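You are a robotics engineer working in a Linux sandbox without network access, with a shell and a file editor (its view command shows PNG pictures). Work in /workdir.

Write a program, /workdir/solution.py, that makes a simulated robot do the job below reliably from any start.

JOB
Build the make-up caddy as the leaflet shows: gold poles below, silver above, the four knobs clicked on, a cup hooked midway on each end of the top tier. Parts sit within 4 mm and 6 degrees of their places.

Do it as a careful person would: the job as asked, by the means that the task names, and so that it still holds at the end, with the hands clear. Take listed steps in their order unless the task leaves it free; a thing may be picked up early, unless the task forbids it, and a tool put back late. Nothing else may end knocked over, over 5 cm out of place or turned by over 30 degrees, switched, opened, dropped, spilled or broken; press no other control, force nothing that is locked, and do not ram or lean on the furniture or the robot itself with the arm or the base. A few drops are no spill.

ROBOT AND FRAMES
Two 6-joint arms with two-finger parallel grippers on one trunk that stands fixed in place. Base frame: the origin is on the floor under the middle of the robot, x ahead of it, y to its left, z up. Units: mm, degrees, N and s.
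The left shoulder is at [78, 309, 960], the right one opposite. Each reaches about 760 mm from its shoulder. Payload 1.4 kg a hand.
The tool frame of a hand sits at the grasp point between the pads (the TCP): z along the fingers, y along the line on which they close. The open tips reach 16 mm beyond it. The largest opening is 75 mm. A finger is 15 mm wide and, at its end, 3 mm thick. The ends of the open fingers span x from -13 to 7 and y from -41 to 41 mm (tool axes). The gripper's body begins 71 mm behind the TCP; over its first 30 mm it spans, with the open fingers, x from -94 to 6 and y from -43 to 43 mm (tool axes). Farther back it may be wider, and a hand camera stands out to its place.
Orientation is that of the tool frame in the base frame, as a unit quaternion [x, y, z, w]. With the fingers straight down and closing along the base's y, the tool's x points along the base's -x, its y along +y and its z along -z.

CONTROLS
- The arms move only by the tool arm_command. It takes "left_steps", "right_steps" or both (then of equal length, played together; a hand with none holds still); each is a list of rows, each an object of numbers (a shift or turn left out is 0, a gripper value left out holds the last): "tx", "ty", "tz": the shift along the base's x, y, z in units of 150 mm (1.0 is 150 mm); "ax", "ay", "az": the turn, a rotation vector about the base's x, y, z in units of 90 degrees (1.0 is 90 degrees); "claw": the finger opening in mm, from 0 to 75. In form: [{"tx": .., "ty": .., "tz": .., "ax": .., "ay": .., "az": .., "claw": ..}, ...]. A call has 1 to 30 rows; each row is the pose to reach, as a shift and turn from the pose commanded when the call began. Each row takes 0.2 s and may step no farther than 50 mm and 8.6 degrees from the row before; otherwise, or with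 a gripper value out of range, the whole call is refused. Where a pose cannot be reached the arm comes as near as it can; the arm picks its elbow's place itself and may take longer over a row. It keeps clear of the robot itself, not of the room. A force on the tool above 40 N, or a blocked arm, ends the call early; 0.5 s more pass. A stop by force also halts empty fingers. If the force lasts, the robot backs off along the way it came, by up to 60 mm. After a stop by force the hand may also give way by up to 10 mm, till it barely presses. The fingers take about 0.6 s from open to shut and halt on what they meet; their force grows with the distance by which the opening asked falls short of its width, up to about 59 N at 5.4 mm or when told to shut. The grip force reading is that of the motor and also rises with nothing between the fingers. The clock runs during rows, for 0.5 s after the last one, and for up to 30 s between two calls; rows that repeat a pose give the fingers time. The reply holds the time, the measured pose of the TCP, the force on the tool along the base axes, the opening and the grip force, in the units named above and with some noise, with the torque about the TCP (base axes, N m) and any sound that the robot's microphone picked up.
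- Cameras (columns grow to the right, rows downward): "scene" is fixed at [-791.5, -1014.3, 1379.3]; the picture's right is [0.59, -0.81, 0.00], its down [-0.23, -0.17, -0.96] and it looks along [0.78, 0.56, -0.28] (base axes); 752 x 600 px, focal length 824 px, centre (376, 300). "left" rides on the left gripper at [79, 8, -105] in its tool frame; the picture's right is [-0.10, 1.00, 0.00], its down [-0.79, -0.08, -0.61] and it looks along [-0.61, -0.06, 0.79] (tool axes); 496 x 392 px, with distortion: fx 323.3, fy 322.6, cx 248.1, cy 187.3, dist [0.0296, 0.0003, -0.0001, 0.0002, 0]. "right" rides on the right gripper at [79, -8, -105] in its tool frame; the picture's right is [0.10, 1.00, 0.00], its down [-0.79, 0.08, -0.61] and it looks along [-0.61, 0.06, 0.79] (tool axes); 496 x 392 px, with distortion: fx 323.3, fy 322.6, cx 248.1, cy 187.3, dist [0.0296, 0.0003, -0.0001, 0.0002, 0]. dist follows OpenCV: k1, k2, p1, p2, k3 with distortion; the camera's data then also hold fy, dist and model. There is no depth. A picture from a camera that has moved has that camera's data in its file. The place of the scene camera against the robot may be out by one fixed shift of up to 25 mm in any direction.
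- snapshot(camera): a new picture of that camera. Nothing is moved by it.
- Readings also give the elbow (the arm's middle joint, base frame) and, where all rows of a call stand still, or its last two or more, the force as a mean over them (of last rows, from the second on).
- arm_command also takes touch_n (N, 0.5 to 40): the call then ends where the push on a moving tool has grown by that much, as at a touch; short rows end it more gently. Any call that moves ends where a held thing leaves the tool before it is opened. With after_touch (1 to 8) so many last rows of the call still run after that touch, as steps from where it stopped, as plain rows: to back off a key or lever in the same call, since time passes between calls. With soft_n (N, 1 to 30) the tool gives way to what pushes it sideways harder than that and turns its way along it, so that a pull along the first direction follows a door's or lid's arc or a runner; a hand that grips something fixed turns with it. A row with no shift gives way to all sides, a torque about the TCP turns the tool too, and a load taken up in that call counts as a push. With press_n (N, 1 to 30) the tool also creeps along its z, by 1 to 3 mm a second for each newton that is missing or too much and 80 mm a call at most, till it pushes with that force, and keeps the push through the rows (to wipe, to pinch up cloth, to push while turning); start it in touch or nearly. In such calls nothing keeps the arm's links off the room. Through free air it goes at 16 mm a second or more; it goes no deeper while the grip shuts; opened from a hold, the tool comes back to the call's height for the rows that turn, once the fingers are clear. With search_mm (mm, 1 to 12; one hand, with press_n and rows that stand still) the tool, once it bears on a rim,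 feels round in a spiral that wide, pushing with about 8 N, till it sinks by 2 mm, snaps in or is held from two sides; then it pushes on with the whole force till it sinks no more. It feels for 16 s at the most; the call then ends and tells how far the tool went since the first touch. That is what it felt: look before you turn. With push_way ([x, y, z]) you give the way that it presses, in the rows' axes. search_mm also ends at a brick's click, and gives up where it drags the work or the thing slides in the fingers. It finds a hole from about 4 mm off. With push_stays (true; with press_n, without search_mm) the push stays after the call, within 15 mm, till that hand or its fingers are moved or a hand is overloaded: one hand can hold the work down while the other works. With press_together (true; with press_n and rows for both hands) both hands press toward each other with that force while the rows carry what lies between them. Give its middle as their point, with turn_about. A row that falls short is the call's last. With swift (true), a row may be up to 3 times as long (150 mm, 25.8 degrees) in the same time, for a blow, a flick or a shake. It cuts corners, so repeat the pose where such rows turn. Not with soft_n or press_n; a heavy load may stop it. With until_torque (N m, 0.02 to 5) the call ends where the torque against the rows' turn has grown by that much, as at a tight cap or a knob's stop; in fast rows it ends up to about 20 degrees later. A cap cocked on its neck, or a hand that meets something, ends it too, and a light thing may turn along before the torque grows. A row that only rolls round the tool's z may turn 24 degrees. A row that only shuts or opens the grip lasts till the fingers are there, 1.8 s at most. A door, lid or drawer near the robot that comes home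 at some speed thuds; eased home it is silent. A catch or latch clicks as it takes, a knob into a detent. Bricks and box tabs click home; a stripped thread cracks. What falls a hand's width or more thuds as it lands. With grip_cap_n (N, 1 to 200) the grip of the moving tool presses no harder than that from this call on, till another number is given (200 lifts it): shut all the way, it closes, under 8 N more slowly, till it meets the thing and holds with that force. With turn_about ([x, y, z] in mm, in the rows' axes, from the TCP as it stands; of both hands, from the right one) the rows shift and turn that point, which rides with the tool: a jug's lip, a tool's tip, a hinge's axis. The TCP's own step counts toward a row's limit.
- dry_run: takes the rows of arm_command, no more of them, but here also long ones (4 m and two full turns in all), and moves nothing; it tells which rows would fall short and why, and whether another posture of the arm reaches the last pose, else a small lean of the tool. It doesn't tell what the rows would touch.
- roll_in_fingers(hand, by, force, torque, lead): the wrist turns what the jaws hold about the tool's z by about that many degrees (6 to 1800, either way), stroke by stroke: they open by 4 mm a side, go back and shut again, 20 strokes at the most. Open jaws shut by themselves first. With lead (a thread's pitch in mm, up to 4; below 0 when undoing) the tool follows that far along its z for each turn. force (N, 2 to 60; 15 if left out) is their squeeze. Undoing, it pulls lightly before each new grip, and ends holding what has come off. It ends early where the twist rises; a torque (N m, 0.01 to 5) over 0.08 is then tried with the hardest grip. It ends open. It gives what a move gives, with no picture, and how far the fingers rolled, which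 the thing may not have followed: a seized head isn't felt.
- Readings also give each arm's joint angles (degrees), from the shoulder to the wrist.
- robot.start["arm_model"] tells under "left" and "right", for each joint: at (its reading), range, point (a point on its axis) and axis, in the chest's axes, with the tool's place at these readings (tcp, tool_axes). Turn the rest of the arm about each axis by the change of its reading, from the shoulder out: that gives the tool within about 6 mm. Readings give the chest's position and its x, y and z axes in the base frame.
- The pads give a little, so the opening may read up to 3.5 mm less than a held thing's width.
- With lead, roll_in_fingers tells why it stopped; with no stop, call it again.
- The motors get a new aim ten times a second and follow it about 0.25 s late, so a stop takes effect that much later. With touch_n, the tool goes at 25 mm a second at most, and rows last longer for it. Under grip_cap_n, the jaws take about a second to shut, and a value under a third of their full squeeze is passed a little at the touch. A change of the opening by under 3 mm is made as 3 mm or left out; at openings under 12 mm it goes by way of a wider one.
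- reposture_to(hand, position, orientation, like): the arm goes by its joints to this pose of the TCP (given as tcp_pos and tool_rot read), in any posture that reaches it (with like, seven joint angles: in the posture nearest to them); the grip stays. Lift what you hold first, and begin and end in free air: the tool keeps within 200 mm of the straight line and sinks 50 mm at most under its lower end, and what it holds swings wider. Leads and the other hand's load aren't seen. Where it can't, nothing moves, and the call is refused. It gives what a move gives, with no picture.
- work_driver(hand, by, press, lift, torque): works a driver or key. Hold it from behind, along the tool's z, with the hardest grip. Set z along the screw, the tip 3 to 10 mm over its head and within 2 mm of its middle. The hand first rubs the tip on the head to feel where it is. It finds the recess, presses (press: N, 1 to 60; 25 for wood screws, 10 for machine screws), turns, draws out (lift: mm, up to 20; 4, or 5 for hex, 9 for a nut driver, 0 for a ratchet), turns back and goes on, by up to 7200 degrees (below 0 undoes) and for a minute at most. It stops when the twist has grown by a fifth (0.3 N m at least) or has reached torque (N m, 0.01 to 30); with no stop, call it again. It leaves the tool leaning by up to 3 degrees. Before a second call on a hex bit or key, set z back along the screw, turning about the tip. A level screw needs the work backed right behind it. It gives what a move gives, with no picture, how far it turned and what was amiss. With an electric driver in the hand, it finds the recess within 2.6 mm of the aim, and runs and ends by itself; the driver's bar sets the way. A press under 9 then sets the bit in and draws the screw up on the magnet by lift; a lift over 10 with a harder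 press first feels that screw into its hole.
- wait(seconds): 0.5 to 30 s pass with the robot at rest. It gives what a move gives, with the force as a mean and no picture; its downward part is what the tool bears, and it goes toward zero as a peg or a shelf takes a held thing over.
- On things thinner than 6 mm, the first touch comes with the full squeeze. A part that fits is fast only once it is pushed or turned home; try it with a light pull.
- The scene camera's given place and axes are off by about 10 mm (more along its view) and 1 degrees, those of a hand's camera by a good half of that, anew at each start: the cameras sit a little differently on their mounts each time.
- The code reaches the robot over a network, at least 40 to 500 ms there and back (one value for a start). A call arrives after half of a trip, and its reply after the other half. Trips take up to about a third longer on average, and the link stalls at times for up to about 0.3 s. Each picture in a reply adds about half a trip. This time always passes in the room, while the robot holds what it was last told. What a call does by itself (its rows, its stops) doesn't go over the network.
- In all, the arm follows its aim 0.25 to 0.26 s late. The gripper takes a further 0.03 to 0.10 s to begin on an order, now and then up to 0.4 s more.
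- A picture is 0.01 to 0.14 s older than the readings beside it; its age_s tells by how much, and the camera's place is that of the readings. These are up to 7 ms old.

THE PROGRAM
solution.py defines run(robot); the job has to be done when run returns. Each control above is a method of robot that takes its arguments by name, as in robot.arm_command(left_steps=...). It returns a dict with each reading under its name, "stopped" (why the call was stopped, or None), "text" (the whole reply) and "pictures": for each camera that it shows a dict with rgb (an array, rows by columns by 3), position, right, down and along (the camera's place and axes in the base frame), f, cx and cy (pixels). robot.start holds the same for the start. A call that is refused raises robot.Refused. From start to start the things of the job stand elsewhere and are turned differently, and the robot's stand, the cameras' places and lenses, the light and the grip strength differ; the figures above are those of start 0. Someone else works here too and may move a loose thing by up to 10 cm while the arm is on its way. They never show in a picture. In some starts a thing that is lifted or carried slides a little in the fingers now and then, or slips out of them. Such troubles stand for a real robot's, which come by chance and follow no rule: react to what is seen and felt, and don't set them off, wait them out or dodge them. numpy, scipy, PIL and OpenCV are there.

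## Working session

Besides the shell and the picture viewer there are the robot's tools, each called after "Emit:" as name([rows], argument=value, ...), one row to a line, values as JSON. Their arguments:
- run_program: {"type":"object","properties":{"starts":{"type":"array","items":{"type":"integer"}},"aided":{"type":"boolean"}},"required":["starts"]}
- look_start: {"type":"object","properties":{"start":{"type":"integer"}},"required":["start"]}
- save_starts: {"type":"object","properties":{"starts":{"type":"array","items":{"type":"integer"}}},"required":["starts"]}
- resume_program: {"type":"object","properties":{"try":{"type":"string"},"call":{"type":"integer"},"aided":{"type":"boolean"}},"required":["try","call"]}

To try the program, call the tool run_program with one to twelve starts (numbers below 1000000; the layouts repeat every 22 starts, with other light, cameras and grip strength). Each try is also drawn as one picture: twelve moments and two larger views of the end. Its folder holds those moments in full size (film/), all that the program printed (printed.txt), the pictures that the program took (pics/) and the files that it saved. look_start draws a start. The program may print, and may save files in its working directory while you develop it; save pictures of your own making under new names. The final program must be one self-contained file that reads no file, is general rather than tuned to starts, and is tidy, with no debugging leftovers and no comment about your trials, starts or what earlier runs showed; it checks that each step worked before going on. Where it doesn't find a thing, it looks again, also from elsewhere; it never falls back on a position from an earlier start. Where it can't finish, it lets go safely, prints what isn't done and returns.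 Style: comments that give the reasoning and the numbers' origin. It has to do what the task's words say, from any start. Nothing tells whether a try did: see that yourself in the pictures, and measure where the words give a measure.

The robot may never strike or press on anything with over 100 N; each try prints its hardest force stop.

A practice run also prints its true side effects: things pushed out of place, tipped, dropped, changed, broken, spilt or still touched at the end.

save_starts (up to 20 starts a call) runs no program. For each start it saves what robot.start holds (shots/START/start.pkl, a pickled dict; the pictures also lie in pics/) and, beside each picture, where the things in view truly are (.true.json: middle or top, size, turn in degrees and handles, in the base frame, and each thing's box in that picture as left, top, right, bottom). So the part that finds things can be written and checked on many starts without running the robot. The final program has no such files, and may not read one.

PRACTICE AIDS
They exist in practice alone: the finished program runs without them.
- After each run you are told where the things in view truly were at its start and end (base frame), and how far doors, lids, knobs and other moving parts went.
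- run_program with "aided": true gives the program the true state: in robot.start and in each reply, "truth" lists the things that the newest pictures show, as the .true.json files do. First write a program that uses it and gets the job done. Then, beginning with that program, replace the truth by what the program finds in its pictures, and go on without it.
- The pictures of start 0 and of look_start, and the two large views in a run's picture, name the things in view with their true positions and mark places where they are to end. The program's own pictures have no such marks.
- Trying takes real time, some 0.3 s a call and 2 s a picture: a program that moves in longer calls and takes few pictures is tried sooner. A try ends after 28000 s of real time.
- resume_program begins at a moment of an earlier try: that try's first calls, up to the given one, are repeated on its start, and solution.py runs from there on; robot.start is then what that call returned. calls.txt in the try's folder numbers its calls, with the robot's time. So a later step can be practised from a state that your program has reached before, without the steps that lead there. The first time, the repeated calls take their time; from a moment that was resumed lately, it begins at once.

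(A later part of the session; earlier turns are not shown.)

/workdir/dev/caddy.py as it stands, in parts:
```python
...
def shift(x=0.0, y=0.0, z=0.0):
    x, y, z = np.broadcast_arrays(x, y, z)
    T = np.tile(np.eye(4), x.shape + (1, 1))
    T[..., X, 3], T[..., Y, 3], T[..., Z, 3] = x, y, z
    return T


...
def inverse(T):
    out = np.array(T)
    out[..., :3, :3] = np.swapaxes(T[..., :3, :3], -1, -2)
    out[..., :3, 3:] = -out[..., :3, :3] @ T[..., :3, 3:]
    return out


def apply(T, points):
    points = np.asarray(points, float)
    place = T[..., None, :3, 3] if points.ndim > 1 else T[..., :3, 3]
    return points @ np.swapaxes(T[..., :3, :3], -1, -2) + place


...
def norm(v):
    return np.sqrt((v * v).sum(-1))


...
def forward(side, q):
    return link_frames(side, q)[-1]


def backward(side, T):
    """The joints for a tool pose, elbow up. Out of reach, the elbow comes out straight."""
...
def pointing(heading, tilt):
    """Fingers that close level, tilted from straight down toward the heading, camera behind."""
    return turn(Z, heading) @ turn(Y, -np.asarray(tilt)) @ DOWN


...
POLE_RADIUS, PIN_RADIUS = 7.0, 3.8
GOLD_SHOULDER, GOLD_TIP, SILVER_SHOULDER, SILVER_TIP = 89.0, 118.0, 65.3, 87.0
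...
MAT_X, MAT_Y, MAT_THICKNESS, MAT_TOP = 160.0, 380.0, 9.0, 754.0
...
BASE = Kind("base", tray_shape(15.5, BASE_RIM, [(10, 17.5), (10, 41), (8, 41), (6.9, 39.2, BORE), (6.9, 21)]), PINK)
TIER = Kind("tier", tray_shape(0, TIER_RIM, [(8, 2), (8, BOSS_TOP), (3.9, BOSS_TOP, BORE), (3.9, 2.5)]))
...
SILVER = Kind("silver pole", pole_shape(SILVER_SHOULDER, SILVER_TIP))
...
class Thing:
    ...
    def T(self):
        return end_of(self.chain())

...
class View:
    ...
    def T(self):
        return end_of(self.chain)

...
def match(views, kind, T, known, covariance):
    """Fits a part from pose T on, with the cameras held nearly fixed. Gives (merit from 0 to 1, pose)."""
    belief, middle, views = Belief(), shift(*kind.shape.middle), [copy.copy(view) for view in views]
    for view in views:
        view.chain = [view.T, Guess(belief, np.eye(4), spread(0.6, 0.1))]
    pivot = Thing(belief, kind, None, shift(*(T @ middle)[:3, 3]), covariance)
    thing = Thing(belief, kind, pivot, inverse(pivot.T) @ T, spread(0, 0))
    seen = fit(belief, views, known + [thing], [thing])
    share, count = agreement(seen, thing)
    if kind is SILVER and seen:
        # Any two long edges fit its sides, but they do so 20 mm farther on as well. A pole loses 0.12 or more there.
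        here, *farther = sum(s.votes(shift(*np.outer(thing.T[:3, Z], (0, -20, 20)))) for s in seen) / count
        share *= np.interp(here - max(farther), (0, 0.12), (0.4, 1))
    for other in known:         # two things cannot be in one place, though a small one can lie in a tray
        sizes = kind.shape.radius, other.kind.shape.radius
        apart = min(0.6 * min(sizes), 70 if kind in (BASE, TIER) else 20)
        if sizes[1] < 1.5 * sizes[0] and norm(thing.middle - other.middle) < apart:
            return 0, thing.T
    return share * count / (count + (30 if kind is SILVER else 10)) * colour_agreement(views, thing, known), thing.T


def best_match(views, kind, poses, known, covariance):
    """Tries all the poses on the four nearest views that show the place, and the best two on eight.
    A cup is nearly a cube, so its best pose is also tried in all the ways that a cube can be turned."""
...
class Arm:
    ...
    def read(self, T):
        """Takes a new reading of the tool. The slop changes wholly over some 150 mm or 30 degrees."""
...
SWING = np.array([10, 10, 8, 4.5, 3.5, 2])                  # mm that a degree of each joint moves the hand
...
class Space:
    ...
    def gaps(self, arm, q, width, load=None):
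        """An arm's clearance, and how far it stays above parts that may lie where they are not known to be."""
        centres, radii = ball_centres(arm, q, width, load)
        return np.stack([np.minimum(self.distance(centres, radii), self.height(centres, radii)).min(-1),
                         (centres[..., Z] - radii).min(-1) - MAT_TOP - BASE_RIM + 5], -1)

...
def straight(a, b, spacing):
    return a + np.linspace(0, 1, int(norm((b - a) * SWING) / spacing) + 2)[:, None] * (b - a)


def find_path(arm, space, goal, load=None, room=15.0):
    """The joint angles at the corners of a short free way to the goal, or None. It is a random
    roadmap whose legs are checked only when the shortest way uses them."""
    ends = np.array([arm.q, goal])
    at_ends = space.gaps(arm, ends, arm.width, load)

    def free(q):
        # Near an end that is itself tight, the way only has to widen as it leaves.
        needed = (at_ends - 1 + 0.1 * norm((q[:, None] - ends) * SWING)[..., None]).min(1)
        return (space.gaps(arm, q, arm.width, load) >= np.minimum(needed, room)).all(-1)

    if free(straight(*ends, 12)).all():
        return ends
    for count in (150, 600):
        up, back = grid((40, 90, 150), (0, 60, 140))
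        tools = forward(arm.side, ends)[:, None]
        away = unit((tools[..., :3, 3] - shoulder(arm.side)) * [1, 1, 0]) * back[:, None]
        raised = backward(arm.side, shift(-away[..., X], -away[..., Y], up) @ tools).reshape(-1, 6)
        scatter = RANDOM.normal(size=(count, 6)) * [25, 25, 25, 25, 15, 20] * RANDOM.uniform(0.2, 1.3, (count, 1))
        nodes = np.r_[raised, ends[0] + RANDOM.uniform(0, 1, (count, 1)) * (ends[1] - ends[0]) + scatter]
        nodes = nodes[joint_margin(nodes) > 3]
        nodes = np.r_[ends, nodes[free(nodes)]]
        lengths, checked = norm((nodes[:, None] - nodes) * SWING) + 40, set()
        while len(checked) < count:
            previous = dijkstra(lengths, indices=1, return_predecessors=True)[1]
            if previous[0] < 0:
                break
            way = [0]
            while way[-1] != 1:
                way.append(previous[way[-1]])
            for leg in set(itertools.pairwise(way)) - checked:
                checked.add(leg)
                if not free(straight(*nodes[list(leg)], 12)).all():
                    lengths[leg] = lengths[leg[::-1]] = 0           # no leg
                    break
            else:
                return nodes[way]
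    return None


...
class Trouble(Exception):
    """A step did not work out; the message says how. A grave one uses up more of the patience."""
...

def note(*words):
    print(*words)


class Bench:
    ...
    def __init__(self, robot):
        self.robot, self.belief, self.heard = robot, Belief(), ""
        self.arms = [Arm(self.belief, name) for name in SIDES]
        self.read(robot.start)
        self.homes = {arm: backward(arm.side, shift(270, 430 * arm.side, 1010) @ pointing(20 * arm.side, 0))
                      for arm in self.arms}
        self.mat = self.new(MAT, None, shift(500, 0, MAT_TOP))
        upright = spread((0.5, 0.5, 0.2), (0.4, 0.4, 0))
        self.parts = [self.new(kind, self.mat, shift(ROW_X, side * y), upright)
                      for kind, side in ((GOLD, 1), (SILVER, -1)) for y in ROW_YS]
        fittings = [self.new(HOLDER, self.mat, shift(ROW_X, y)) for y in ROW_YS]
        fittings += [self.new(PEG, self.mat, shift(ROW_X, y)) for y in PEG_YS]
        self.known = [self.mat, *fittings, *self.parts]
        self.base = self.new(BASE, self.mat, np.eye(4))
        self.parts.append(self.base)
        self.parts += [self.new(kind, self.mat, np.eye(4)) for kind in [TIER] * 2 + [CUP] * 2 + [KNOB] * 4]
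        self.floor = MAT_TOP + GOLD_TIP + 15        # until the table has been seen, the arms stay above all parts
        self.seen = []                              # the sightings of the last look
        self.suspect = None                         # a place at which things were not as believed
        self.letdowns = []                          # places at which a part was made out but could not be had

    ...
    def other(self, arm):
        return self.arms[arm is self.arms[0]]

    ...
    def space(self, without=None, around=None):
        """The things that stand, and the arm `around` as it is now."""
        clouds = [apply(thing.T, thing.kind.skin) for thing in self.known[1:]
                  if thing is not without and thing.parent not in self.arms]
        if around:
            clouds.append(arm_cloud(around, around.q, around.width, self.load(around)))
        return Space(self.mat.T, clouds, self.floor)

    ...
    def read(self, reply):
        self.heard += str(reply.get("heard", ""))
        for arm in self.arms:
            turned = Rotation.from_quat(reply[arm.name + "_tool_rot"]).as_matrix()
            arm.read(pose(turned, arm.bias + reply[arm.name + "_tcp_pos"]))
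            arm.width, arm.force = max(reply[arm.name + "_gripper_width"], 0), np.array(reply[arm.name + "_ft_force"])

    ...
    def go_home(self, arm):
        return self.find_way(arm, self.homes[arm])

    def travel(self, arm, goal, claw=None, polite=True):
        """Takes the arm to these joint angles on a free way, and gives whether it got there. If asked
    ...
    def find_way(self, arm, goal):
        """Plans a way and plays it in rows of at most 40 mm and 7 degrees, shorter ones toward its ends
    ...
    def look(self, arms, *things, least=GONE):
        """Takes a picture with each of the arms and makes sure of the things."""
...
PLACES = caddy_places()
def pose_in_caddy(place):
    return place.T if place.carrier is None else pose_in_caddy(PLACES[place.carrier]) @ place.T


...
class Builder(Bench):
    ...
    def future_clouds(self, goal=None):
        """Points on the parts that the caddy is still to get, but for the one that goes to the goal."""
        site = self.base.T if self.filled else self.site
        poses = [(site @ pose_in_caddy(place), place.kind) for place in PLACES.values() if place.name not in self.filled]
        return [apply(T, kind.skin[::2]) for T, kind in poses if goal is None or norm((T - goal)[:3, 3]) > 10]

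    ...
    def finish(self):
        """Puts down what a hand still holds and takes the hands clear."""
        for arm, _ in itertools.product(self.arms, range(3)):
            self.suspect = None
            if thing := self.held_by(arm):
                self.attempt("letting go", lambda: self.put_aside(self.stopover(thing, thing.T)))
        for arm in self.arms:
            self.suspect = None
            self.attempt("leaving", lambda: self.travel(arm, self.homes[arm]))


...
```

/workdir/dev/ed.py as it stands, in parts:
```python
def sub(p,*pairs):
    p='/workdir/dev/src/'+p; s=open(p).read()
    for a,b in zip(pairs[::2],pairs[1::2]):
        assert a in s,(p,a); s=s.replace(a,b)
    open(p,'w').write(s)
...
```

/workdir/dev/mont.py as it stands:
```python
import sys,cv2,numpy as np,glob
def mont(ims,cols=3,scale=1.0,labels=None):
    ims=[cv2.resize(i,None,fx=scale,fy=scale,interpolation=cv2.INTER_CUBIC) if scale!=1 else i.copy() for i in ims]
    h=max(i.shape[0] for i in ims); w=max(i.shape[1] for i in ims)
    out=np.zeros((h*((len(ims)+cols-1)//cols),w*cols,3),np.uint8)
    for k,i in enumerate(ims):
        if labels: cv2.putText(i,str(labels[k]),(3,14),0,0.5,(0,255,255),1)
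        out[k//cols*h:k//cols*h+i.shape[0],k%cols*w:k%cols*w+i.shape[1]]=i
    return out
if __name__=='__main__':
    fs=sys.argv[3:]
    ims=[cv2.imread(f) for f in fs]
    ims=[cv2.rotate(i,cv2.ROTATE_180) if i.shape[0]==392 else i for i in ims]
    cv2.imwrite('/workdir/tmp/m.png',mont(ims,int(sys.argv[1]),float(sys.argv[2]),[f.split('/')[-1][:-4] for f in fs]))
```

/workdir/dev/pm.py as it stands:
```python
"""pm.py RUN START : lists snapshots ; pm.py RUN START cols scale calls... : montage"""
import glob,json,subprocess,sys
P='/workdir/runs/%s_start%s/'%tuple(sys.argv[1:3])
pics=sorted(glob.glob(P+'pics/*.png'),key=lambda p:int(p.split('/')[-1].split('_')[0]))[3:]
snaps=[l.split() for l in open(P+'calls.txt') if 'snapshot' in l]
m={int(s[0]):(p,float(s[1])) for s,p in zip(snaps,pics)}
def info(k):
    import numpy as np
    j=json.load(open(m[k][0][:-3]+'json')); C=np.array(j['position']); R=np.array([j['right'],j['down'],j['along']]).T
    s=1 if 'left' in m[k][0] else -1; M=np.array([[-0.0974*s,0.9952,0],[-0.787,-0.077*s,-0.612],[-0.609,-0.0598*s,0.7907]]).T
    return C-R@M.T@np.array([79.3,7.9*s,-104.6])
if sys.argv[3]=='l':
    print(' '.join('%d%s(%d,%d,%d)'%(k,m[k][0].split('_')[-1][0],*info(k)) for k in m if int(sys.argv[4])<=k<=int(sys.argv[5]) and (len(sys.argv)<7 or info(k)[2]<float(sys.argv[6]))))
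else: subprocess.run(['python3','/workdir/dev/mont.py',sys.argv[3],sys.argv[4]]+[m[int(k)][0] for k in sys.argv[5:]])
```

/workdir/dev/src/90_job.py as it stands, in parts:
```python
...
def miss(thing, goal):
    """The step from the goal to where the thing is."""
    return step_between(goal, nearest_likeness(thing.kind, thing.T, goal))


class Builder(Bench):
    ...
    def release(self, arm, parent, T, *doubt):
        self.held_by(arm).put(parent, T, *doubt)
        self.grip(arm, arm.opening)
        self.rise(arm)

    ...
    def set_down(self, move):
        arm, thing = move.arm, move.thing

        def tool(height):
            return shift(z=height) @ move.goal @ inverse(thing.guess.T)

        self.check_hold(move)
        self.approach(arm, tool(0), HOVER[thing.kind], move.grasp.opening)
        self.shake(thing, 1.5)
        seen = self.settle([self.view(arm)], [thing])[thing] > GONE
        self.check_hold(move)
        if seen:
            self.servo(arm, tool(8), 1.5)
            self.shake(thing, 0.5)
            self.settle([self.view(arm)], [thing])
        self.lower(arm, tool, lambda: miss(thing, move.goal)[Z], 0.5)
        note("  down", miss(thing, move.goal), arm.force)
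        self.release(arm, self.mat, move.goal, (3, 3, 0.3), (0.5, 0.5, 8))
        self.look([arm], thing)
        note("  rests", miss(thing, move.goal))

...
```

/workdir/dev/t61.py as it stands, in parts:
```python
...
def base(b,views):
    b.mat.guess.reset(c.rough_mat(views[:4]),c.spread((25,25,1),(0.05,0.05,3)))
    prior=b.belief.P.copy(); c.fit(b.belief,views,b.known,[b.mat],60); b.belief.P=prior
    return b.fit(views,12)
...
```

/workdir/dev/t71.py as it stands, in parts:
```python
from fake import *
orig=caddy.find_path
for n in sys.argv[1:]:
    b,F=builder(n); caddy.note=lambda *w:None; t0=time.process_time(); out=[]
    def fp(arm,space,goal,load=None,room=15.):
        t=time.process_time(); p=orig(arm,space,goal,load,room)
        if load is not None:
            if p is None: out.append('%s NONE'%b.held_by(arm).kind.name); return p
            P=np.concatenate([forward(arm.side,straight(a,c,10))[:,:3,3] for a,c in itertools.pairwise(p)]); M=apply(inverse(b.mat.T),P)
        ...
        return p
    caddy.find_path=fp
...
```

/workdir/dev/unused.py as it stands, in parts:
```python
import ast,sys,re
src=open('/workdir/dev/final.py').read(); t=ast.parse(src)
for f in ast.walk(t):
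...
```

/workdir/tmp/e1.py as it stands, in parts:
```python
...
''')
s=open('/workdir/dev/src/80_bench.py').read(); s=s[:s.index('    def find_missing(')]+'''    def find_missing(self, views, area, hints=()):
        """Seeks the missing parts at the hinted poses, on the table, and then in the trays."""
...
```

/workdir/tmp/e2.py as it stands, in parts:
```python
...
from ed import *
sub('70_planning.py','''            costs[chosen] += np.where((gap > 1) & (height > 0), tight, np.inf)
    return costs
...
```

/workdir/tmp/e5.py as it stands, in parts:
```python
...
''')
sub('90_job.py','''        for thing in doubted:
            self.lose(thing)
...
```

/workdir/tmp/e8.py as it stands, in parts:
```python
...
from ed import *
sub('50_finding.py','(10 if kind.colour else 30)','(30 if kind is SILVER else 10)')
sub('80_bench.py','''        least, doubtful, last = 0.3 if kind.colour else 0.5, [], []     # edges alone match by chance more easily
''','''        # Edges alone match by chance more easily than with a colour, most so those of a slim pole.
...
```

View /workdir/tmp/m.png

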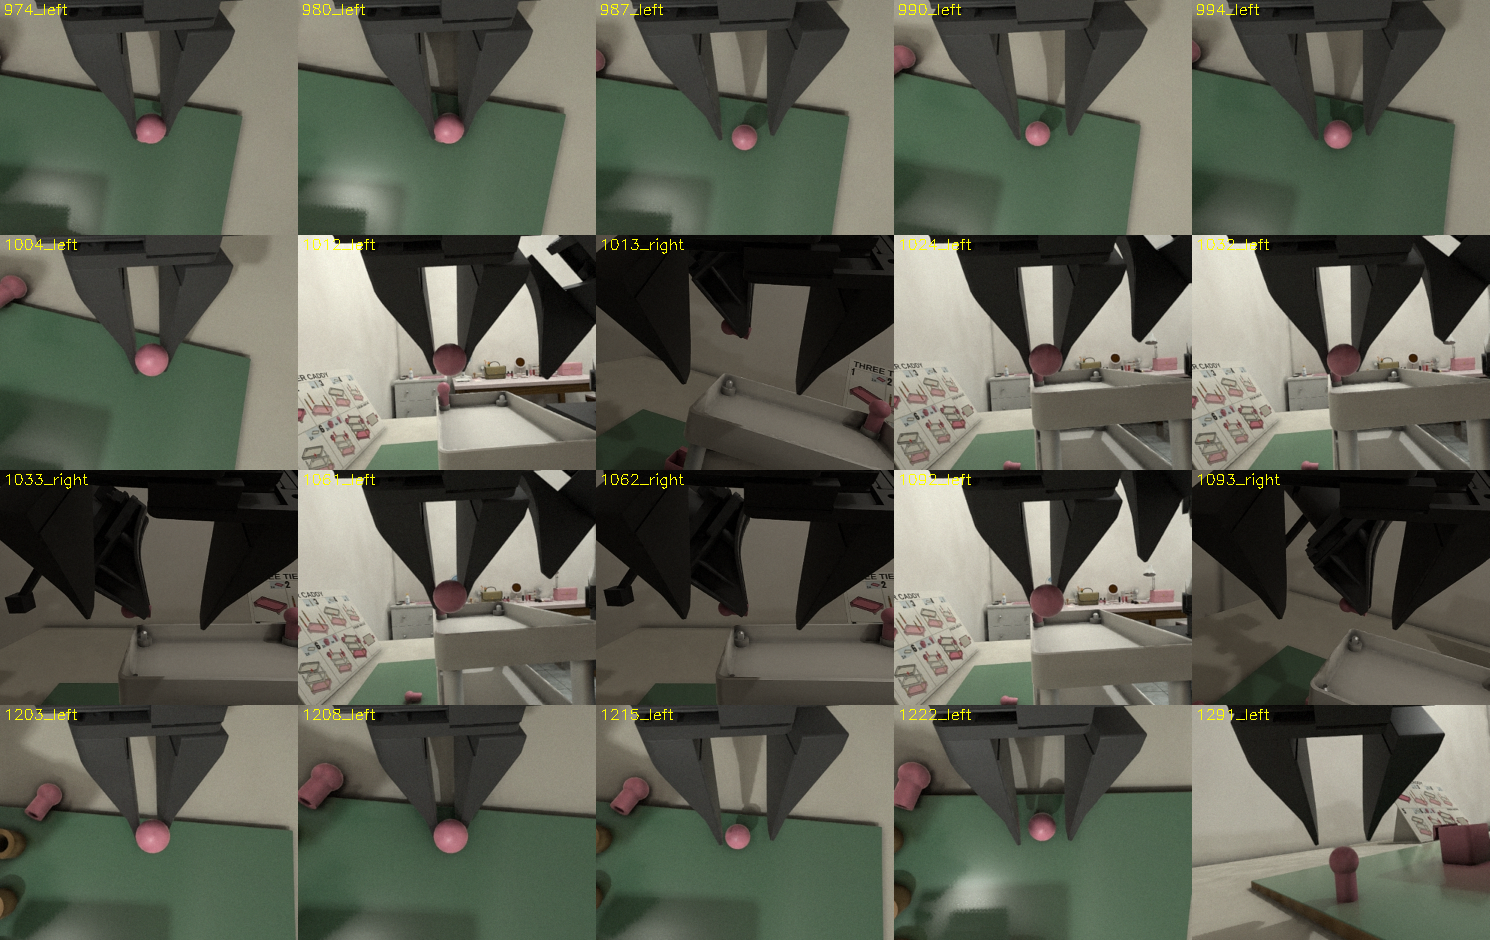

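```bash
cd /workdir/dev; grep -n "homes" *.py src/*.py | grep -v "^caddy.py\|^final.py"; cat > e90.py <<'E'
from ed import *
sub('90_job.py',
'''        site = self.base.T if self.filled else self.site
        poses = [(site @ pose_in_caddy(place), place.kind) for place in PLACES.values() if place.name not in self.filled]
''','''        site, places = self.base.T if self.filled else self.site, PLACES.values()
        poses = [(site @ pose_in_caddy(place), place.kind) for place in places if place.name not in self.filled]
''',
'self.travel(arm, self.homes[arm])','self.travel(arm, aside(arm))')
sub('80_bench.py',
'''        self.homes = {arm: backward(arm.side, shift(270, 430 * arm.side, 1010) @ pointing(20 * arm.side, 0))
                      for arm in self.arms}
''','',
'''def note(*words):''','''def aside(arm, x=270, y=430, z=1010):
    """A posture on the arm's own side; by default its home, about where it starts."""
    return backward(arm.side, shift(x, y * arm.side, z) @ pointing(20 * arm.side, 0))


def note(*words):''',
'''        return self.find_way(arm, self.homes[arm])
''','''        """Home lies beyond the table's edge, so a load waits over the mat's end instead, as low as there is room."""
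        load = self.load(arm)
        waits = [] if load is None else [aside(arm, self.mat.T[X, 3] - 40, 380, z) for z in (900, 950, 1010)]
        waits = [q for q in waits if self.space().gaps(arm, q, arm.width, load).min() > 20]
        return any(self.find_way(arm, q) for q in (*waits[:1], aside(arm)))
''')
s=open('src/80_bench.py').read().replace('aside(','side_posture('); open('src/80_bench.py','w').write(s)
sub('90_job.py','aside(arm))','side_posture(arm))')
sub('70_planning.py',
'''    """The joint angles at the corners of a short free way to the goal, or None. It is a random
    roadmap whose legs are checked only when the shortest way uses them."""
    ends = np.array([arm.q, goal])
    at_ends = space.gaps(arm, ends, arm.width, load)

    def free(q):
        # Near an end that is itself tight, the way only has to widen as it leaves.
        needed = (at_ends - 1 + 0.1 * norm((q[:, None] - ends) * SWING)[..., None]).min(1)
        return (space.gaps(arm, q, arm.width, load) >= np.minimum(needed, room)).all(-1)

    if free(straight(*ends, 12)).all():
        return ends
    for count in (150, 600):
''','''    """The joint angles at the corners of a short free way to the goal, or None. It is a random
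    roadmap whose legs are checked only when the shortest way uses them. Where it can, a load keeps
    over the mat, since what drops in front of that falls off the table."""
    def past_edge(q):
        return apply(inverse(space.mat), forward(arm.side, q)[..., :3, 3])[..., X] + MAT_X

    def free(q, least):
        # Near an end that is itself tight, the way only has to widen as it leaves.
        needed = (at_ends - 1 + 0.1 * norm((q[:, None] - ends) * SWING)[..., None]).min(1)
        return (space.gaps(arm, q, arm.width, load) >= np.minimum(needed, room)).all(-1) & (past_edge(q) > least)

    ends = np.array([arm.q, goal])
    at_ends, inside = space.gaps(arm, ends, arm.width, load), min(past_edge(ends).min() - 10, 30)
    rounds = [(150, -np.inf)] if load is None else [(150, inside), (400, inside)]
    if free(straight(*ends, 12), rounds[0][1]).all():
        return ends
    for count, least in (*rounds, (600, -np.inf)):
''',
'nodes[free(nodes)]','nodes[free(nodes, least)]',
'free(straight(*nodes[list(leg)], 12))','free(straight(*nodes[list(leg)], 12), least)')
sub('50_finding.py',
'''            return 0, thing.T
''','''            return 0, thing.T
        if kind is SILVER and other.kind in (BASE, TIER):       # a tray's wall has two long edges, too
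            axis = apply(inverse(other.T) @ thing.T, np.outer(np.arange(8, SILVER_SHOULDER - 6, 4), (0, 0, 1)))
            if norm(axis[:, None] - other.kind.skin).min() < POLE_RADIUS - 2.5:
                return 0, thing.T
''')
E
python3 e90.py && python3 build.py && python3 unused.py; grep -n "def apply" -A8 src/10_geometry.py; python3 -c "
from caddy import *
print(len(BASE.skin),len(TIER.skin))"; (python3 t71.py 3 > ../tmp/t71a.txt 2>&1 &) ; python3 t71.py 17 > ../tmp/t71b.txt 2>&1; sleep 8; cat ../tmp/t71a.txt ../tmp/t71b.txt
```

```text
e1.py:112:                self.travel(other, self.homes[other], polite=False)
e2.py:50:            polite and self.find_way(other, self.homes[other]) and self.find_way(arm, goal))
e2.py:57:"self.travel(other, self.homes[other], polite=False)\n\n    def travel","self.find_way(other, self.homes[other])\n\n    def travel",
e2.py:181:            self.attempt("leaving", lambda: self.travel(arm, self.homes[arm]))
e2.py:188:            self.attempt("leaving", lambda: self.travel(arm, self.homes[arm]))
e30.py:58:            polite and self.find_way(other, self.homes[other]) and self.find_way(arm, goal))
e30.py:59:""","""        there = self.find_way(arm, goal) or any(self.find_way(each, self.homes[each]) and self.find_way(arm, goal)
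e30.py:99:                self.find_way(both[1], self.homes[both[1]])
src/80_bench.py:41:        self.homes = {arm: backward(arm.side, shift(270, 430 * arm.side, 1010) @ pointing(20 * arm.side, 0))
src/80_bench.py:133:        return self.find_way(arm, self.homes[arm])
src/90_job.py:600:            self.attempt("leaving", lambda: self.travel(arm, self.homes[arm]))
never used: {'run'}
62:def apply(T, points):
63-    points = np.asarray(points, float)
64-    place = T[..., None, :3, 3] if points.ndim > 1 else T[..., :3, 3]
65-    return points @ np.swapaxes(T[..., :3, :3], -1, -2) + place
66-
67-
68-def twist(v):
69-    """The pose for a shift v[:3] and a rotation vector v[3:]."""
70-    T = shift(*v[:3])
14498 12882
# 3 17 {} cpu 56 t 756
knob l n3 ends -132 -6 min -132 zmax 862 len 441 t0.2
base l n3 ends -58 -140 min -140 zmax 869 len 116 t0.1
gold pole r n3 ends -116 -61 min -116 zmax 901 len 690 t0.1
gold pole r n2 ends -61 -34 min -61 zmax 917 len 313 t0.0
gold pole l n3 ends -117 -34 min -117 zmax 922 len 343 t0.1
gold pole l n3 ends -116 -129 min -129 zmax 935 len 301 t0.1
gold pole r n3 ends -116 -61 min -116 zmax 975 len 783 t0.3
gold pole r n3 ends -61 -128 min -128 zmax 946 len 366 t0.1
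tier r n3 ends 115 -77 min -77 zmax 954 len 355 t0.1
silver pole r n2 ends -117 -33 min -117 zmax 985 len 261 t0.0
silver pole NONE
silver pole l n3 ends -118 -33 min -118 zmax 1104 len 496 t0.6
silver pole l n3 ends -117 -23 min -117 zmax 1060 len 792 t0.9
silver pole l n2 ends -23 -128 min -128 zmax 985 len 328 t0.0
silver pole r n3 ends -116 -130 min -130 zmax 986 len 217 t0.2
tier l n3 ends 159 -20 min -20 zmax 1088 len 544 t0.5
knob r n3 ends -8 -36 min -36 zmax 1026 len 281 t0.2
knob l n3 ends -6 -31 min -31 zmax 1026 len 366 t0.2
knob l n3 ends -46 -127 min -127 zmax 1026 len 357 t0.2
knob l n3 ends -69 -134 min -134 zmax 1028 len 703 t0.5
cup l n3 ends 136 67 min 67 zmax 873 len 206 t0.1
cup l n3 ends 80 -76 min -76 zmax 1012 len 258 t0.1
cup r n3 ends -41 -77 min -77 zmax 1012 len 209 t0.1
# 17 17 {} cpu 55 t 795
knob r n3 ends -145 -33 min -145 zmax 860 len 157 t0.1
base l n3 ends -19 -160 min -160 zmax 882 len 209 t0.1
gold pole r n2 ends -116 -78 min -116 zmax 927 len 556 t0.0
gold pole r n2 ends -78 -53 min -78 zmax 927 len 289 t0.0
gold pole l n3 ends -116 -54 min -116 zmax 918 len 253 t0.1
gold pole l n3 ends -116 -150 min -153 zmax 918 len 204 t0.1
gold pole r n3 ends -116 -78 min -116 zmax 1057 len 717 t0.3
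gold pole r n2 ends -78 -149 min -149 zmax 927 len 326 t0.0
tier r n3 ends 66 -97 min -97 zmax 931 len 353 t1.3
silver pole r n3 ends -117 -53 min -117 zmax 985 len 327 t0.1
silver pole NONE
silver pole l n3 ends -117 -53 min -117 zmax 1056 len 447 t0.2
silver pole r n3 ends -117 -149 min -149 zmax 1036 len 549 t0.5
silver pole r n2 ends -117 -150 min -150 zmax 985 len 221 t0.0
tier l n3 ends 97 98 min 97 zmax 887 len 164 t0.1
tier l n3 ends 96 -95 min -95 zmax 1005 len 474 t0.4
knob r n3 ends -33 -52 min -52 zmax 1119 len 428 t0.4
knob r n4 ends -192 -58 min -192 zmax 1118 len 489 t0.8
knob r n3 ends -47 -146 min -146 zmax 1205 len 694 t0.9
knob l n4 ends -10 -154 min -154 zmax 1102 len 558 t0.6
cup l n3 ends -47 -9 min -47 zmax 860 len 119 t0.1
cup l n2 ends 2 -96 min -96 zmax 1012 len 247 t0.0
cup r n3 ends -38 -99 min -99 zmax 999 len 397 t0.3
```

```bash
cd /workdir; ls runs | awk -F_ '{print $1}' | uniq -c | tail -8; for r in 015 016 017 018 019; do cat runs/${r}_*/log.txt runs/${r}_*/printed.txt 2>/dev/null | grep -a "  down " ; done | sed 's/.*down//' | head -90
```

```text
      2 013
      8 014
      8 015
      8 016
      2 017
     10 018
     10 019
     10 020
 [-0.4 -1.1 -0.6 0.0 0.1 -0.3] [0.3 0.7 3.6]
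 [0.0 1.0 13.9 0.2 0.8 0.4] [1.4 3.5 21.1]
 [-0.8 -0.1 -0.4 0.0 0.0 0.1] [-0.2 -1.5 4.1]
 [2.1 1.3 1.2 0.1 0.1 0.8] [-3.2 -2.2 16.9]
 [-1.0 -0.1 -0.2 -0.2 0.0 0.1] [-0.6 -0.8 0.8]
 [1.5 0.9 1.8 0.1 -0.2 -0.1] [-1.0 -0.4 6.2]
 [-0.9 0.3 0.3 0.1 0.6 0.1] [-2.1 -1.3 2.0]
 [-0.6 0.4 -1.2 -0.1 -0.1 0.1] [-0.7 -0.5 0.0]
 [1.1 -0.1 -2.2 0.0 -0.0 0.0] [-0.5 0.5 1.1]
 [-0.8 -0.7 0.3 -0.0 0.0 -0.4] [-0.5 -0.2 0.5]
 [-0.2 -0.2 -1.4 -0.1 0.1 0.1] [-0.1 -2.9 4.5]
 [-0.9 0.3 0.0 -0.0 0.2 0.1] [-2.1 -2.2 2.3]
 [0.3 1.2 2.0 0.8 -0.3 0.0] [-3.5 -5.0 14.3]
 [0.8 1.0 -0.6 -0.0 0.0 0.0] [-3.0 -4.8 6.9]
 [0.7 0.7 -0.8 0.4 -0.0 -0.0] [-1.7 -2.5 1.5]
 [0.0 -0.2 -2.4 0.1 0.0 0.1] [-0.8 -0.1 0.3]
 [0.5 -0.6 -0.9 -0.2 0.1 0.0] [-2.9 3.0 7.3]
 [-0.8 0.3 -1.1 0.2 0.0 0.2] [-2.5 -0.5 0.5]
 [1.7 0.6 -1.4 -0.1 -0.1 -0.4] [-5.6 0.2 8.2]
 [-0.7 -0.1 -1.0 0.1 0.4 0.2] [-1.6 0.3 3.3]
 [-1.2 1.2 -1.1 0.1 -0.2 0.2] [-0.7 -0.6 4.2]
 [-0.6 -3.5 0.4 -1.2 0.2 -0.2] [-3.7 2.6 5.7]
 [1.0 -0.0 -2.4 -0.3 0.0 -0.1] [-2.1 -0.2 1.2]
 [1.1 1.4 -1.5 0.1 -0.1 0.3] [-3.1 -3.2 1.3]
 [-0.6 -0.6 -0.6 -0.0 0.3 -0.0] [-3.6 1.5 5.1]
 [-5.7 -4.0 15.1 -1.7 1.1 0.1] [-1.4 -3.5 13.4]
 [-1.4 -0.1 -0.3 0.1 0.1 -0.1] [-1.0 -2.3 0.8]
 [-0.2 -1.6 0.9 -0.1 0.7 0.0] [-1.6 2.1 5.9]
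 [-0.5 0.5 -1.4 0.0 0.2 -0.1] [1.6 -0.4 3.4]
 [-0.9 -0.2 -0.2 -0.2 0.1 -0.1] [-0.4 0.8 12.4]
 [-0.1 -1.1 -0.1 -0.0 0.1 -0.2] [2.6 -0.3 4.3]
 [-0.9 -0.1 -0.6 0.1 0.2 -0.0] [0.0 1.4 6.3]
 [4.1 1.9 3.2 0.2 0.0 -0.1] [-2.6 -1.4 7.6]
 [-0.6 0.4 -1.1 0.2 -0.0 -0.1] [0.4 -0.1 3.9]
 [-0.1 -0.2 0.8 -0.0 -0.1 -0.1] [-4.0 -3.2 5.7]
 [-0.4 0.9 0.0 0.1 -0.0 0.0] [-2.1 1.8 3.7]
 [-0.9 2.7 1.2 1.0 0.3 -0.1] [-3.0 -3.3 7.5]
 [-0.1 -0.5 -1.9 -0.3 -0.1 -0.1] [0.2 1.1 3.9]
 [-0.5 -0.1 -0.4 0.1 0.1 0.1] [-1.9 1.8 3.9]
 [0.7 -0.4 -1.0 0.0 -0.0 0.1] [-1.5 -0.2 2.3]
 [1.0 1.6 -1.4 0.6 -0.1 0.3] [-2.6 0.7 7.7]
 [-0.5 0.7 -0.2 0.3 1.0 -0.1] [-4.0 -0.5 8.4]
 [3.1 2.1 3.5 0.9 -1.0 0.2] [-3.0 -0.8 6.4]
 [-0.9 1.5 1.4 0.6 -0.0 -0.0] [0.9 -0.6 7.8]
 [0.3 1.0 0.4 0.2 -0.4 -0.1] [-0.3 -0.7 4.2]
 [-2.1 -0.7 0.5 0.1 0.0 -0.1] [1.2 0.0 7.5]
 [0.2 1.3 -0.5 0.2 0.0 -0.0] [-2.8 -1.7 0.6]
 [0.2 -1.1 2.7 -0.2 0.7 0.2] [1.6 3.3 6.7]
 [0.1 -0.1 1.1 -0.2 -0.2 -0.3] [-5.3 1.6 12.6]
 [0.1 -0.0 0.5 -0.1 -0.0 -0.2] [-3.6 0.0 4.7]
 [0.2 0.2 0.0 0.2 -0.1 -0.1] [-0.8 0.0 6.1]
 [-0.2 0.0 0.2 -0.4 0.0 -0.2] [-2.1 -0.2 5.2]
 [0.2 1.6 -0.2 0.6 -0.0 -0.4] [-2.4 -1.4 10.3]
 [0.3 -0.9 0.8 -0.8 0.1 -0.3] [0.3 3.0 5.3]
 [-0.2 0.4 -0.7 0.0 0.0 0.2] [-0.6 1.2 4.0]
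 [-0.3 0.4 -0.8 0.1 -0.0 0.2] [-2.2 -0.8 3.4]
 [-0.3 0.2 -0.2 0.3 0.1 -0.0] [-5.2 0.9 9.0]
 [-0.2 1.0 2.3 0.8 0.1 -0.1] [0.2 0.0 5.4]
 [0.1 0.1 -0.5 -0.2 -0.1 -0.1] [-1.1 0.2 3.2]
 [-0.5 -0.3 0.5 0.0 -0.0 -0.3] [1.1 0.2 7.1]
 [1.1 -0.6 1.6 -0.5 -0.6 -0.0] [-2.7 0.5 6.1]
 [0.1 -0.1 -1.4 -0.1 -0.1 0.0] [-0.8 0.9 0.7]
 [-0.5 0.1 0.8 -0.0 0.1 -0.1] [-2.6 -3.2 10.5]
 [-1.4 1.7 0.4 0.7 0.2 -0.1] [-0.2 -1.5 9.5]
 [2.4 -2.9 0.3 -0.7 -0.6 -0.5] [-3.4 1.5 6.3]
 [-1.1 -0.6 2.0 -0.0 0.0 0.2] [0.7 -2.1 7.3]
 [0.6 0.8 1.5 0.4 -0.2 0.1] [-0.9 -1.7 7.5]
 [-2.2 0.1 0.1 -0.0 0.4 -0.1] [3.1 -0.6 -0.4]
 [-0.2 1.0 -0.0 0.2 -0.0 0.2] [-0.1 0.0 0.7]
 [0.7 0.7 -0.1 -0.2 -0.0 -0.1] [0.8 1.6 1.4]
 [0.8 -1.0 0.0 -0.1 -0.2 -0.1] [-1.7 0.4 3.2]
 [0.3 0.4 -1.3 -0.3 0.0 0.2] [-0.7 -0.6 3.2]
 [-1.3 -0.8 0.1 -0.6 0.0 -0.1] [-2.6 2.8 19.4]
 [-1.2 1.0 1.0 0.4 0.1 0.2] [-2.2 -1.9 7.3]
 [0.6 0.4 -0.4 0.3 -0.1 -0.2] [-0.1 -2.4 2.0]
 [1.3 0.8 1.9 0.1 -0.0 -0.1] [-0.6 -4.2 10.4]
 [0.2 -0.1 -0.9 -0.1 -0.3 0.0] [1.4 -0.8 2.2]
 [0.0 2.2 0.4 -0.0 -0.1 -0.2] [1.0 -1.3 6.2]
 [-0.6 -1.4 0.2 -0.6 -0.2 -0.1] [0.2 -0.1 6.7]
 [2.7 3.9 5.0 1.0 -0.8 0.4] [-0.8 -0.9 4.4]
 [0.2 -0.1 -0.1 -0.2 -0.2 -0.1] [-2.4 0.3 4.2]
 [1.4 -0.4 0.4 -0.0 -0.7 -0.1] [-0.5 0.3 0.9]
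 [0.8 1.3 4.3 0.7 -0.2 -0.3] [-2.6 -3.0 7.4]
 [1.3 1.1 0.6 0.2 -0.1 0.1] [-0.8 -1.4 5.9]
 [0.5 -0.5 -0.5 -0.1 0.1 -0.2] [-2.0 -2.3 4.2]
 [-0.0 0.1 -0.4 -0.2 -0.1 -0.0] [2.7 -0.2 4.2]
 [-0.3 1.3 2.2 0.4 -0.5 0.0] [-2.8 -1.7 9.2]
 [-0.4 -0.7 -0.9 -0.1 0.1 0.1] [-2.1 -1.7 6.9]
 [0.8 1.0 -0.2 0.0 0.0 0.2] [-0.3 -1.0 0.3]
 [0.5 0.3 -0.7 -0.1 -0.2 0.1] [0.6 -0.9 0.8]
```

```bash
cd /workdir; for f in runs/01[5-9]_*/printed.txt runs/01[5-9]_*/log.txt; do [ -f $f ] && grep -a -H -B12 -A22 -E "  down +\[[-0-9. ]* 1[35]\.[19] " $f | cut -c1-170 | sed 's/^[^ ]*txt[-:]//' | sed "1i == $f"; done 2>/dev/null | head -90
```

```text
== runs/015_start1/log.txt
121 207     look ((knob 0.65))
121 207   pick knob [0.6 1.0 -0.1 -0.2 -0.3 -0.6]
126 213   at [-1.7 -1.1 -1.3 -0.1 0.2 0.2] [1.4 0.3 4.1]
127 215   width 36.00 36
130 217     refit knob 0.35 54 0.72 53 0.63 3.17
130 217       merit knob 0.72 53 0.84
130 217     look ((knob 0.68))
130 217   held [-4.8 0.1 3.2 -1.1 7.3 1.4] 36.00
133 224       merit knob 0.95 55 0.87
136 229     refit knob 0.59 54 0.75 57 0.95 5.82
136 229       merit knob 0.75 57 0.83
137 234   push [0.2 1.0 4.8 0.2 0.8 0.4] 779.07 [1.4 3.5 21.1] 9.68 
137 234   down [0.0 1.0 13.9 0.2 0.8 0.4] [1.4 3.5 21.1]
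141 238     kept knob 0.58 99 0.58 98 1.37 11.05
141 238       merit knob 0.58 99 0.78
141 238     look ((knob 0.57))
141 238   rests [-1.0 -2.2 -0.1 0.1 0.0 -0.9]
141 238  direct (0.37) right
145 249       merit base 0.99 141 0.99
145 249     look ((base 0.96))
145 249   pick base [-1.4 -3.4 -0.2 -0.1 -0.0 -0.6]
147 252       merit base 1.00 136 0.99
147 252     look ((base 0.97))
147 252   pick base [-1.3 -3.6 -0.3 -0.1 -0.1 -0.6]
152 258   at [-0.4 -0.8 0.7 0.0 0.2 -0.0] [-1.8 -1.0 0.6]
153 260   width 2.60 2.00
156 262       merit base 1.00 85 1.00
156 262     look ((base 0.95))
156 262   held [0.2 0.5 -1.1 -0.5 -0.3 0.1] 2.60
159 266       merit base 1.00 87 0.99
161 269       merit base 1.00 90 0.99
162 271   push [0.6 1.0 -3.2 0.4 -0.2 0.1] 797.88 [0.0 0.7 -2.0] 1.90 
163 272   push [-0.8 -0.2 -4.7 0.0 0.0 0.1] 793.39 [-0.2 -1.5 4.1] 2.25 
163 272   down [-0.8 -0.1 -0.4 0.0 0.0 0.1] [-0.2 -1.5 4.1]
167 277       merit base 1.00 143 0.99
== runs/015_start4/log.txt
819 1406   push [1.1 0.8 -0.4 0.7 -1.0 -0.1] 907.87 [-0.1 0.6 2.0] 8.59 
820 1407   eased [2.0 -1.6 15.4 0.0 0.0 0.0] [0.2 0.1 -1.2] False 
821 1408 TROUBLE silver pole 4 the silver pole does not go home
822 1408 done silver pole 4 cpu 453.86
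823 1410 == silver pole 4
823 1410  detour 77.55 right [410.2 -318.0 779.5]
826 1417       merit silver pole 0.62 60 1
829 1420     kept silver pole 0.47 58 0.56 107 0.88 3.87
829 1420       merit silver pole 0.47 58 1
830 1423   push [-6.4 -6.0 -1.9 -1.5 2.2 0.4] 786.83 [-2.8 -2.6 11.1] 2.90 
831 1425   push [-6.7 -5.5 -2.0 -1.3 1.4 0.3] 785.80 [-4.6 -4.1 12.6] 5.79 
832 1426   push [-5.9 -4.2 -0.5 -1.3 1.7 -0.2] 785.99 [-1.4 -3.5 13.4] 10.09 
832 1426   down [-5.7 -4.0 15.1 -1.7 1.1 0.1] [-1.4 -3.5 13.4]
836 1432     kept silver pole 0.36 106 0.52 122 42.30 25.57
836 1432       merit silver pole 0.36 106 1
836 1432     look ((silver pole 0.38))
836 1432   rests [-3.3 3.7 -0.0 -0.7 -1.1 -4.6]
836 1432  direct (7.60) right
836 1432  detour 3.34 right [480.0 -284.3 757.7]
839 1435     kept silver pole 0.45 102 0.61 110 36.13 17.69
839 1435       merit silver pole 0.45 102 1
839 1435     look ((silver pole 0.45))
839 1435   pick silver pole [-0.4 1.8 0.0 -0.1 -0.2 -0.8]
842 1439     kept silver pole 0.38 125 0.45 142 25.96 15.63
842 1439       merit silver pole 0.38 125 1
842 1439     look ((silver pole 0.39))
842 1439   pick silver pole [-0.4 2.0 0.0 -0.1 -0.2 -0.8]
847 1446   at [-0.8 -0.4 0.6 -0.2 -0.0 0.1] [-2.2 -0.1 -0.2]
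848 1449   width 6.80 14
848 1449 TROUBLE silver pole 4 the grip missed the silver pole
849 1449 done silver pole 4 cpu 458.12
870 1478     refit silver pole 0.25 368 0.37 372 25.11 65.37
870 1478     refit cup 0.10 480 0.37 508 28.87 117.23
870 1478       merit gold pole 0.79 141 0.31
870 1478       merit silver pole 0.39 399 1
```

```bash
cd /workdir/dev; cat > e91.py <<'E'
from ed import *
sub('70_planning.py',
'''    at_ends, inside = space.gaps(arm, ends, arm.width, load), min(past_edge(ends).min() - 10, 30)
    rounds = [(150, -np.inf)] if load is None else [(150, inside), (400, inside)]
    if free(straight(*ends, 12), rounds[0][1]).all():
        return ends
    for count, least in (*rounds, (600, -np.inf)):
''','''    at_ends = space.gaps(arm, ends, arm.width, load)
    inside = -np.inf if load is None else min(past_edge(ends).min() - 10, 30)
    if free(straight(*ends, 12), inside).all():
        return ends
    for count, least in ((150 if load is None else 450, inside), (600, -np.inf)):
''')
sub('90_job.py',
'''        self.release(arm, self.mat, move.goal, (3, 3, 0.3), (0.5, 0.5, 8))
        self.look([arm], thing)
''','''        early = miss(thing, move.goal)[Z] > 8       # a part that hangs as believed bears within 5 mm of its goal
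        self.release(arm, self.mat, move.goal, (3, 3, 0.3), (0.5, 0.5, 8))
        self.look([arm], thing)
        if early:
            self.suspect = thing.middle
            raise Trouble(f"the {thing.kind.name} has not come down as planned")
''')
E
python3 e91.py && python3 build.py && python3 unused.py; (timeout 500 python3 sim.py 3 drop@carry-silver4 > ../tmp/s3.txt 2>&1 &); timeout 330 python3 t71.py 17 4 12 14 > ../tmp/t71b.txt 2>&1; grep -a "^#\|NONE\|Error\|: " ../tmp/t71b.txt; awk '/ min /{for(i=1;i<=NF;i++){if($i=="min")m=$(i+1); if($i=="zmax")z=$(i+1)}; if(m<-150||z>1090)print}' ../tmp/t71b.txt; cat ../tmp/s3.txt
```

```text
never used: {'run'}
# 17 17 {} cpu 84 t 800
silver pole NONE
knob NONE
# 4 17 {} cpu 59 t 846
silver pole NONE
# 12 17 {} cpu 57 t 824
silver pole NONE
# 14 17 {} cpu 77 t 856
silver pole NONE
base l n3 ends -19 -160 min -160 zmax 869 len 174 t0.2
gold pole l n3 ends -116 -150 min -152 zmax 918 len 198 t0.3
knob r n3 ends -192 -58 min -192 zmax 1028 len 330 t0.4
knob l n4 ends -10 -154 min -154 zmax 1039 len 506 t1.4
base r n3 ends -15 -160 min -160 zmax 893 len 202 t0.2
tier l n3 ends 40 -159 min -159 zmax 945 len 344 t0.3
knob r n3 ends -39 -152 min -152 zmax 1068 len 589 t0.9
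cup r n4 ends -159 -99 min -159 zmax 1000 len 295 t0.7
tier l n3 ends 26 -71 min -71 zmax 1099 len 558 t1.7
knob l n3 ends -15 -127 min -127 zmax 1103 len 618 t1.1
```

```bash
cd /workdir; sed -n '1485,1512p' runs/020_start202/calls.txt | tr '\n' ';'; echo; sed -n '1275,1292p;1378,1392p;1414,1428p' runs/020_start202/calls.txt | tr '\n' ';'; python3 dev/pm.py 020 202 5 0.6 1277 1281 1313 1383 1418 1485 1488 1491 1494 1499 1506 1510 1514 1523 1371; cat tmp/s3.txt
```

```text
1485 2268.7 s snapshot;1486 2269.2 s dry_run;1487 2272.2 s arm_command;1488 2272.4 s snapshot;1489 2272.7 s dry_run;1490 2275.5 s arm_command;1491 2275.7 s snapshot;1492 2278.5 s dry_run;1493 2280.0 s arm_command;1494 2280.1 s snapshot;1495 2280.4 s dry_run;1496 2287.0 s arm_command;1497 2287.2 s dry_run;1498 2288.2 s arm_command;1499 2288.4 s snapshot;1500 2290.3 s dry_run;1501 2296.9 s arm_command;1502 2297.1 s dry_run;1503 2299.0 s arm_command;1504 2299.2 s dry_run;1505 2302.8 s arm_command;1506 2303.0 s snapshot;1507 2308.8 s arm_command;1508 2309.2 s dry_run;1509 2312.9 s arm_command;1510 2313.0 s snapshot;1511 2315.3 s arm_command;1512 2316.6 s arm_command;
1275 1890.4 s dry_run;1276 1896.4 s arm_command;1277 1896.5 s snapshot;1278 1898.1 s arm_command;1279 1899.1 s arm_command;1280 1900.0 s arm_command;1281 1900.2 s snapshot;1282 1901.6 s arm_command;1283 1902.9 s arm_command;1284 1904.2 s arm_command;1285 1905.0 s arm_command;1286 1905.4 s dry_run;1287 1911.5 s arm_command;1288 1913.2 s arm_command;1289 1913.3 s snapshot;1290 1913.6 s dry_run;1291 1915.4 s arm_command;1292 1915.6 s snapshot;1378 2080.7 s snapshot;1379 2082.4 s arm_command;1380 2083.5 s arm_command;1381 2084.4 s arm_command;1382 2085.2 s arm_command;1383 2085.4 s snapshot;1384 2087.0 s arm_command;1385 2088.3 s arm_command;1386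 2089.5 s arm_command;1387 2090.4 s arm_command;1388 2090.8 s dry_run;1389 2092.9 s arm_command;1390 2094.6 s arm_command;1391 2094.7 s snapshot;1392 2095.0 s dry_run;1414 2130.1 s snapshot;1415 2131.9 s arm_command;1416 2132.9 s arm_command;1417 2134.0 s arm_command;1418 2134.2 s snapshot;1419 2135.7 s arm_command;1420 2136.8 s arm_command;1421 2138.0 s arm_command;1422 2139.3 s arm_command;1423 2140.3 s arm_command;1424 2141.1 s dry_run;1425 2146.1 s arm_command;1426 2147.6 s arm_command;1427 2147.7 s snapshot;1428 2148.8 s dry_run;FAULT drop@carry-silver4
filled 17 {'silver pole 4': 1} t 1344
placed 16 held []
```

View /workdir/tmp/m.png

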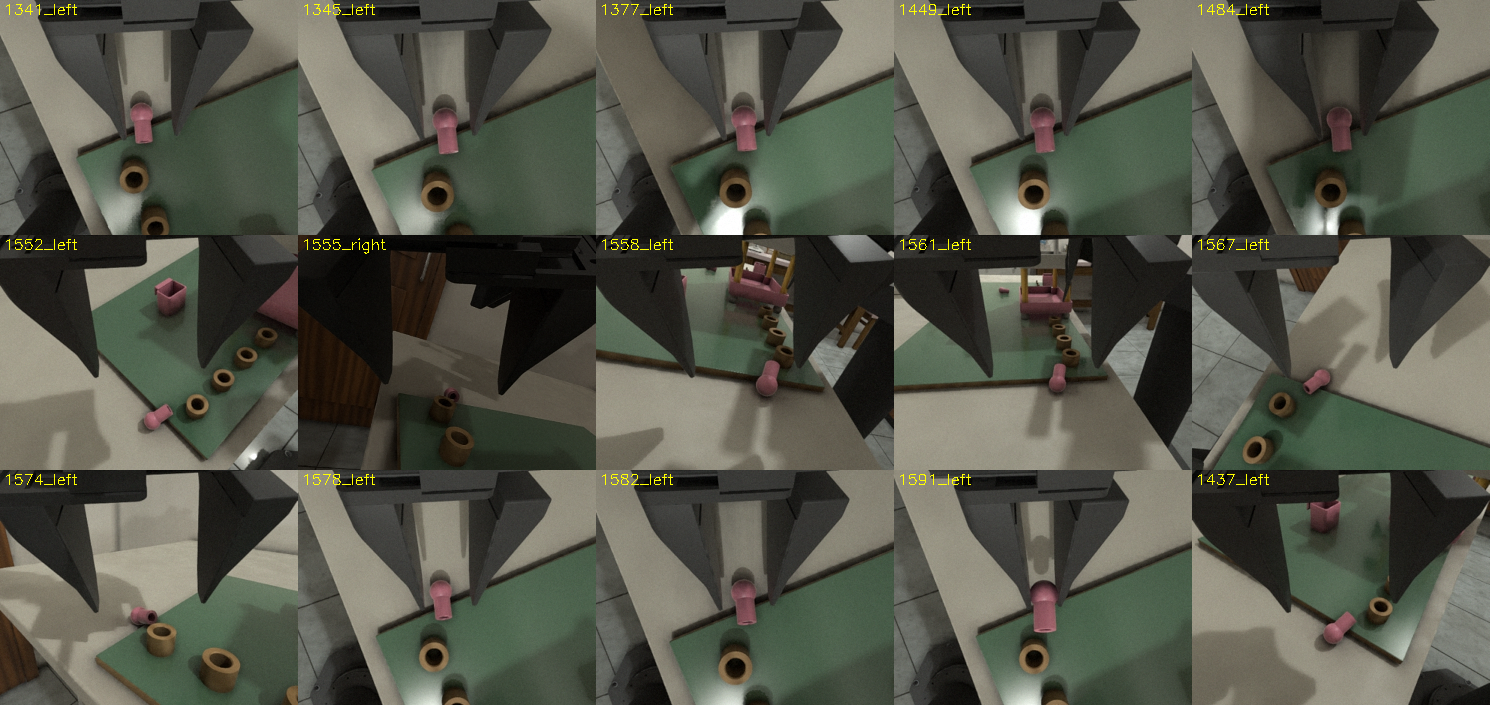

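```bash
cd /workdir/dev; (timeout 560 python3 sim.py 17 swivel@carry-knob2 drop@carry-gold2 > ../tmp/s17.txt 2>&1 &); cd ..; sed -n '1424,1485p' runs/020_start202/calls.txt | awk '{printf "%s %.1f %s; ", $1, $2-p, substr($4,1,3); p=$2}'; python3 dev/pm.py 020 202 4 0.7 1453 1462 1467 1470 1473 1476 1479 1482; ls runs/020_start202/film
```

```text
1424 2141.1 dry; 1425 5.0 arm; 1426 1.5 arm; 1427 0.1 sna; 1428 1.1 dry; 1429 6.7 arm; 1430 0.2 dry; 1431 3.2 arm; 1432 0.1 sna; 1433 0.4 dry; 1434 3.8 arm; 1435 0.2 sna; 1436 0.3 dry; 1437 3.4 arm; 1438 0.2 sna; 1439 0.3 dry; 1440 5.9 arm; 1441 0.1 sna; 1442 0.3 dry; 1443 2.6 arm; 1444 0.1 sna; 1445 0.3 dry; 1446 2.3 arm; 1447 0.1 sna; 1448 0.3 dry; 1449 2.1 arm; 1450 0.1 sna; 1451 0.3 dry; 1452 2.1 arm; 1453 0.1 sna; 1454 0.3 dry; 1455 2.7 arm; 1456 0.2 sna; 1457 0.3 dry; 1458 2.4 arm; 1459 0.1 sna; 1460 0.3 dry; 1461 2.7 arm; 1462 0.1 sna; 1463 30.2 dry; 1464 3.2 arm; 1465 0.6 dry; 1466 2.0 arm; 1467 0.2 sna; 1468 0.3 dry; 1469 5.1 arm; 1470 0.1 sna; 1471 0.3 dry; 1472 2.1 arm; 1473 0.1 sna; 1474 0.3 dry; 1475 3.3 arm; 1476 0.1 sna; 1477 0.4 dry; 1478 5.4 arm; 1479 0.2 sna; 1480 0.4 dry; 1481 3.2 arm; 1482 0.2 sna; 1483 15.7 dry; 1484 1.8 arm; 1485 0.1 sna; 00_0s.png
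01_47s.png
02_170s.png
03_262s.png
04_507s.png
05_785s.png
06_1073s.png
07_1340s.png
08_1854s.png
09_2288s.png
10_2968s.png
11_3179s.png
```

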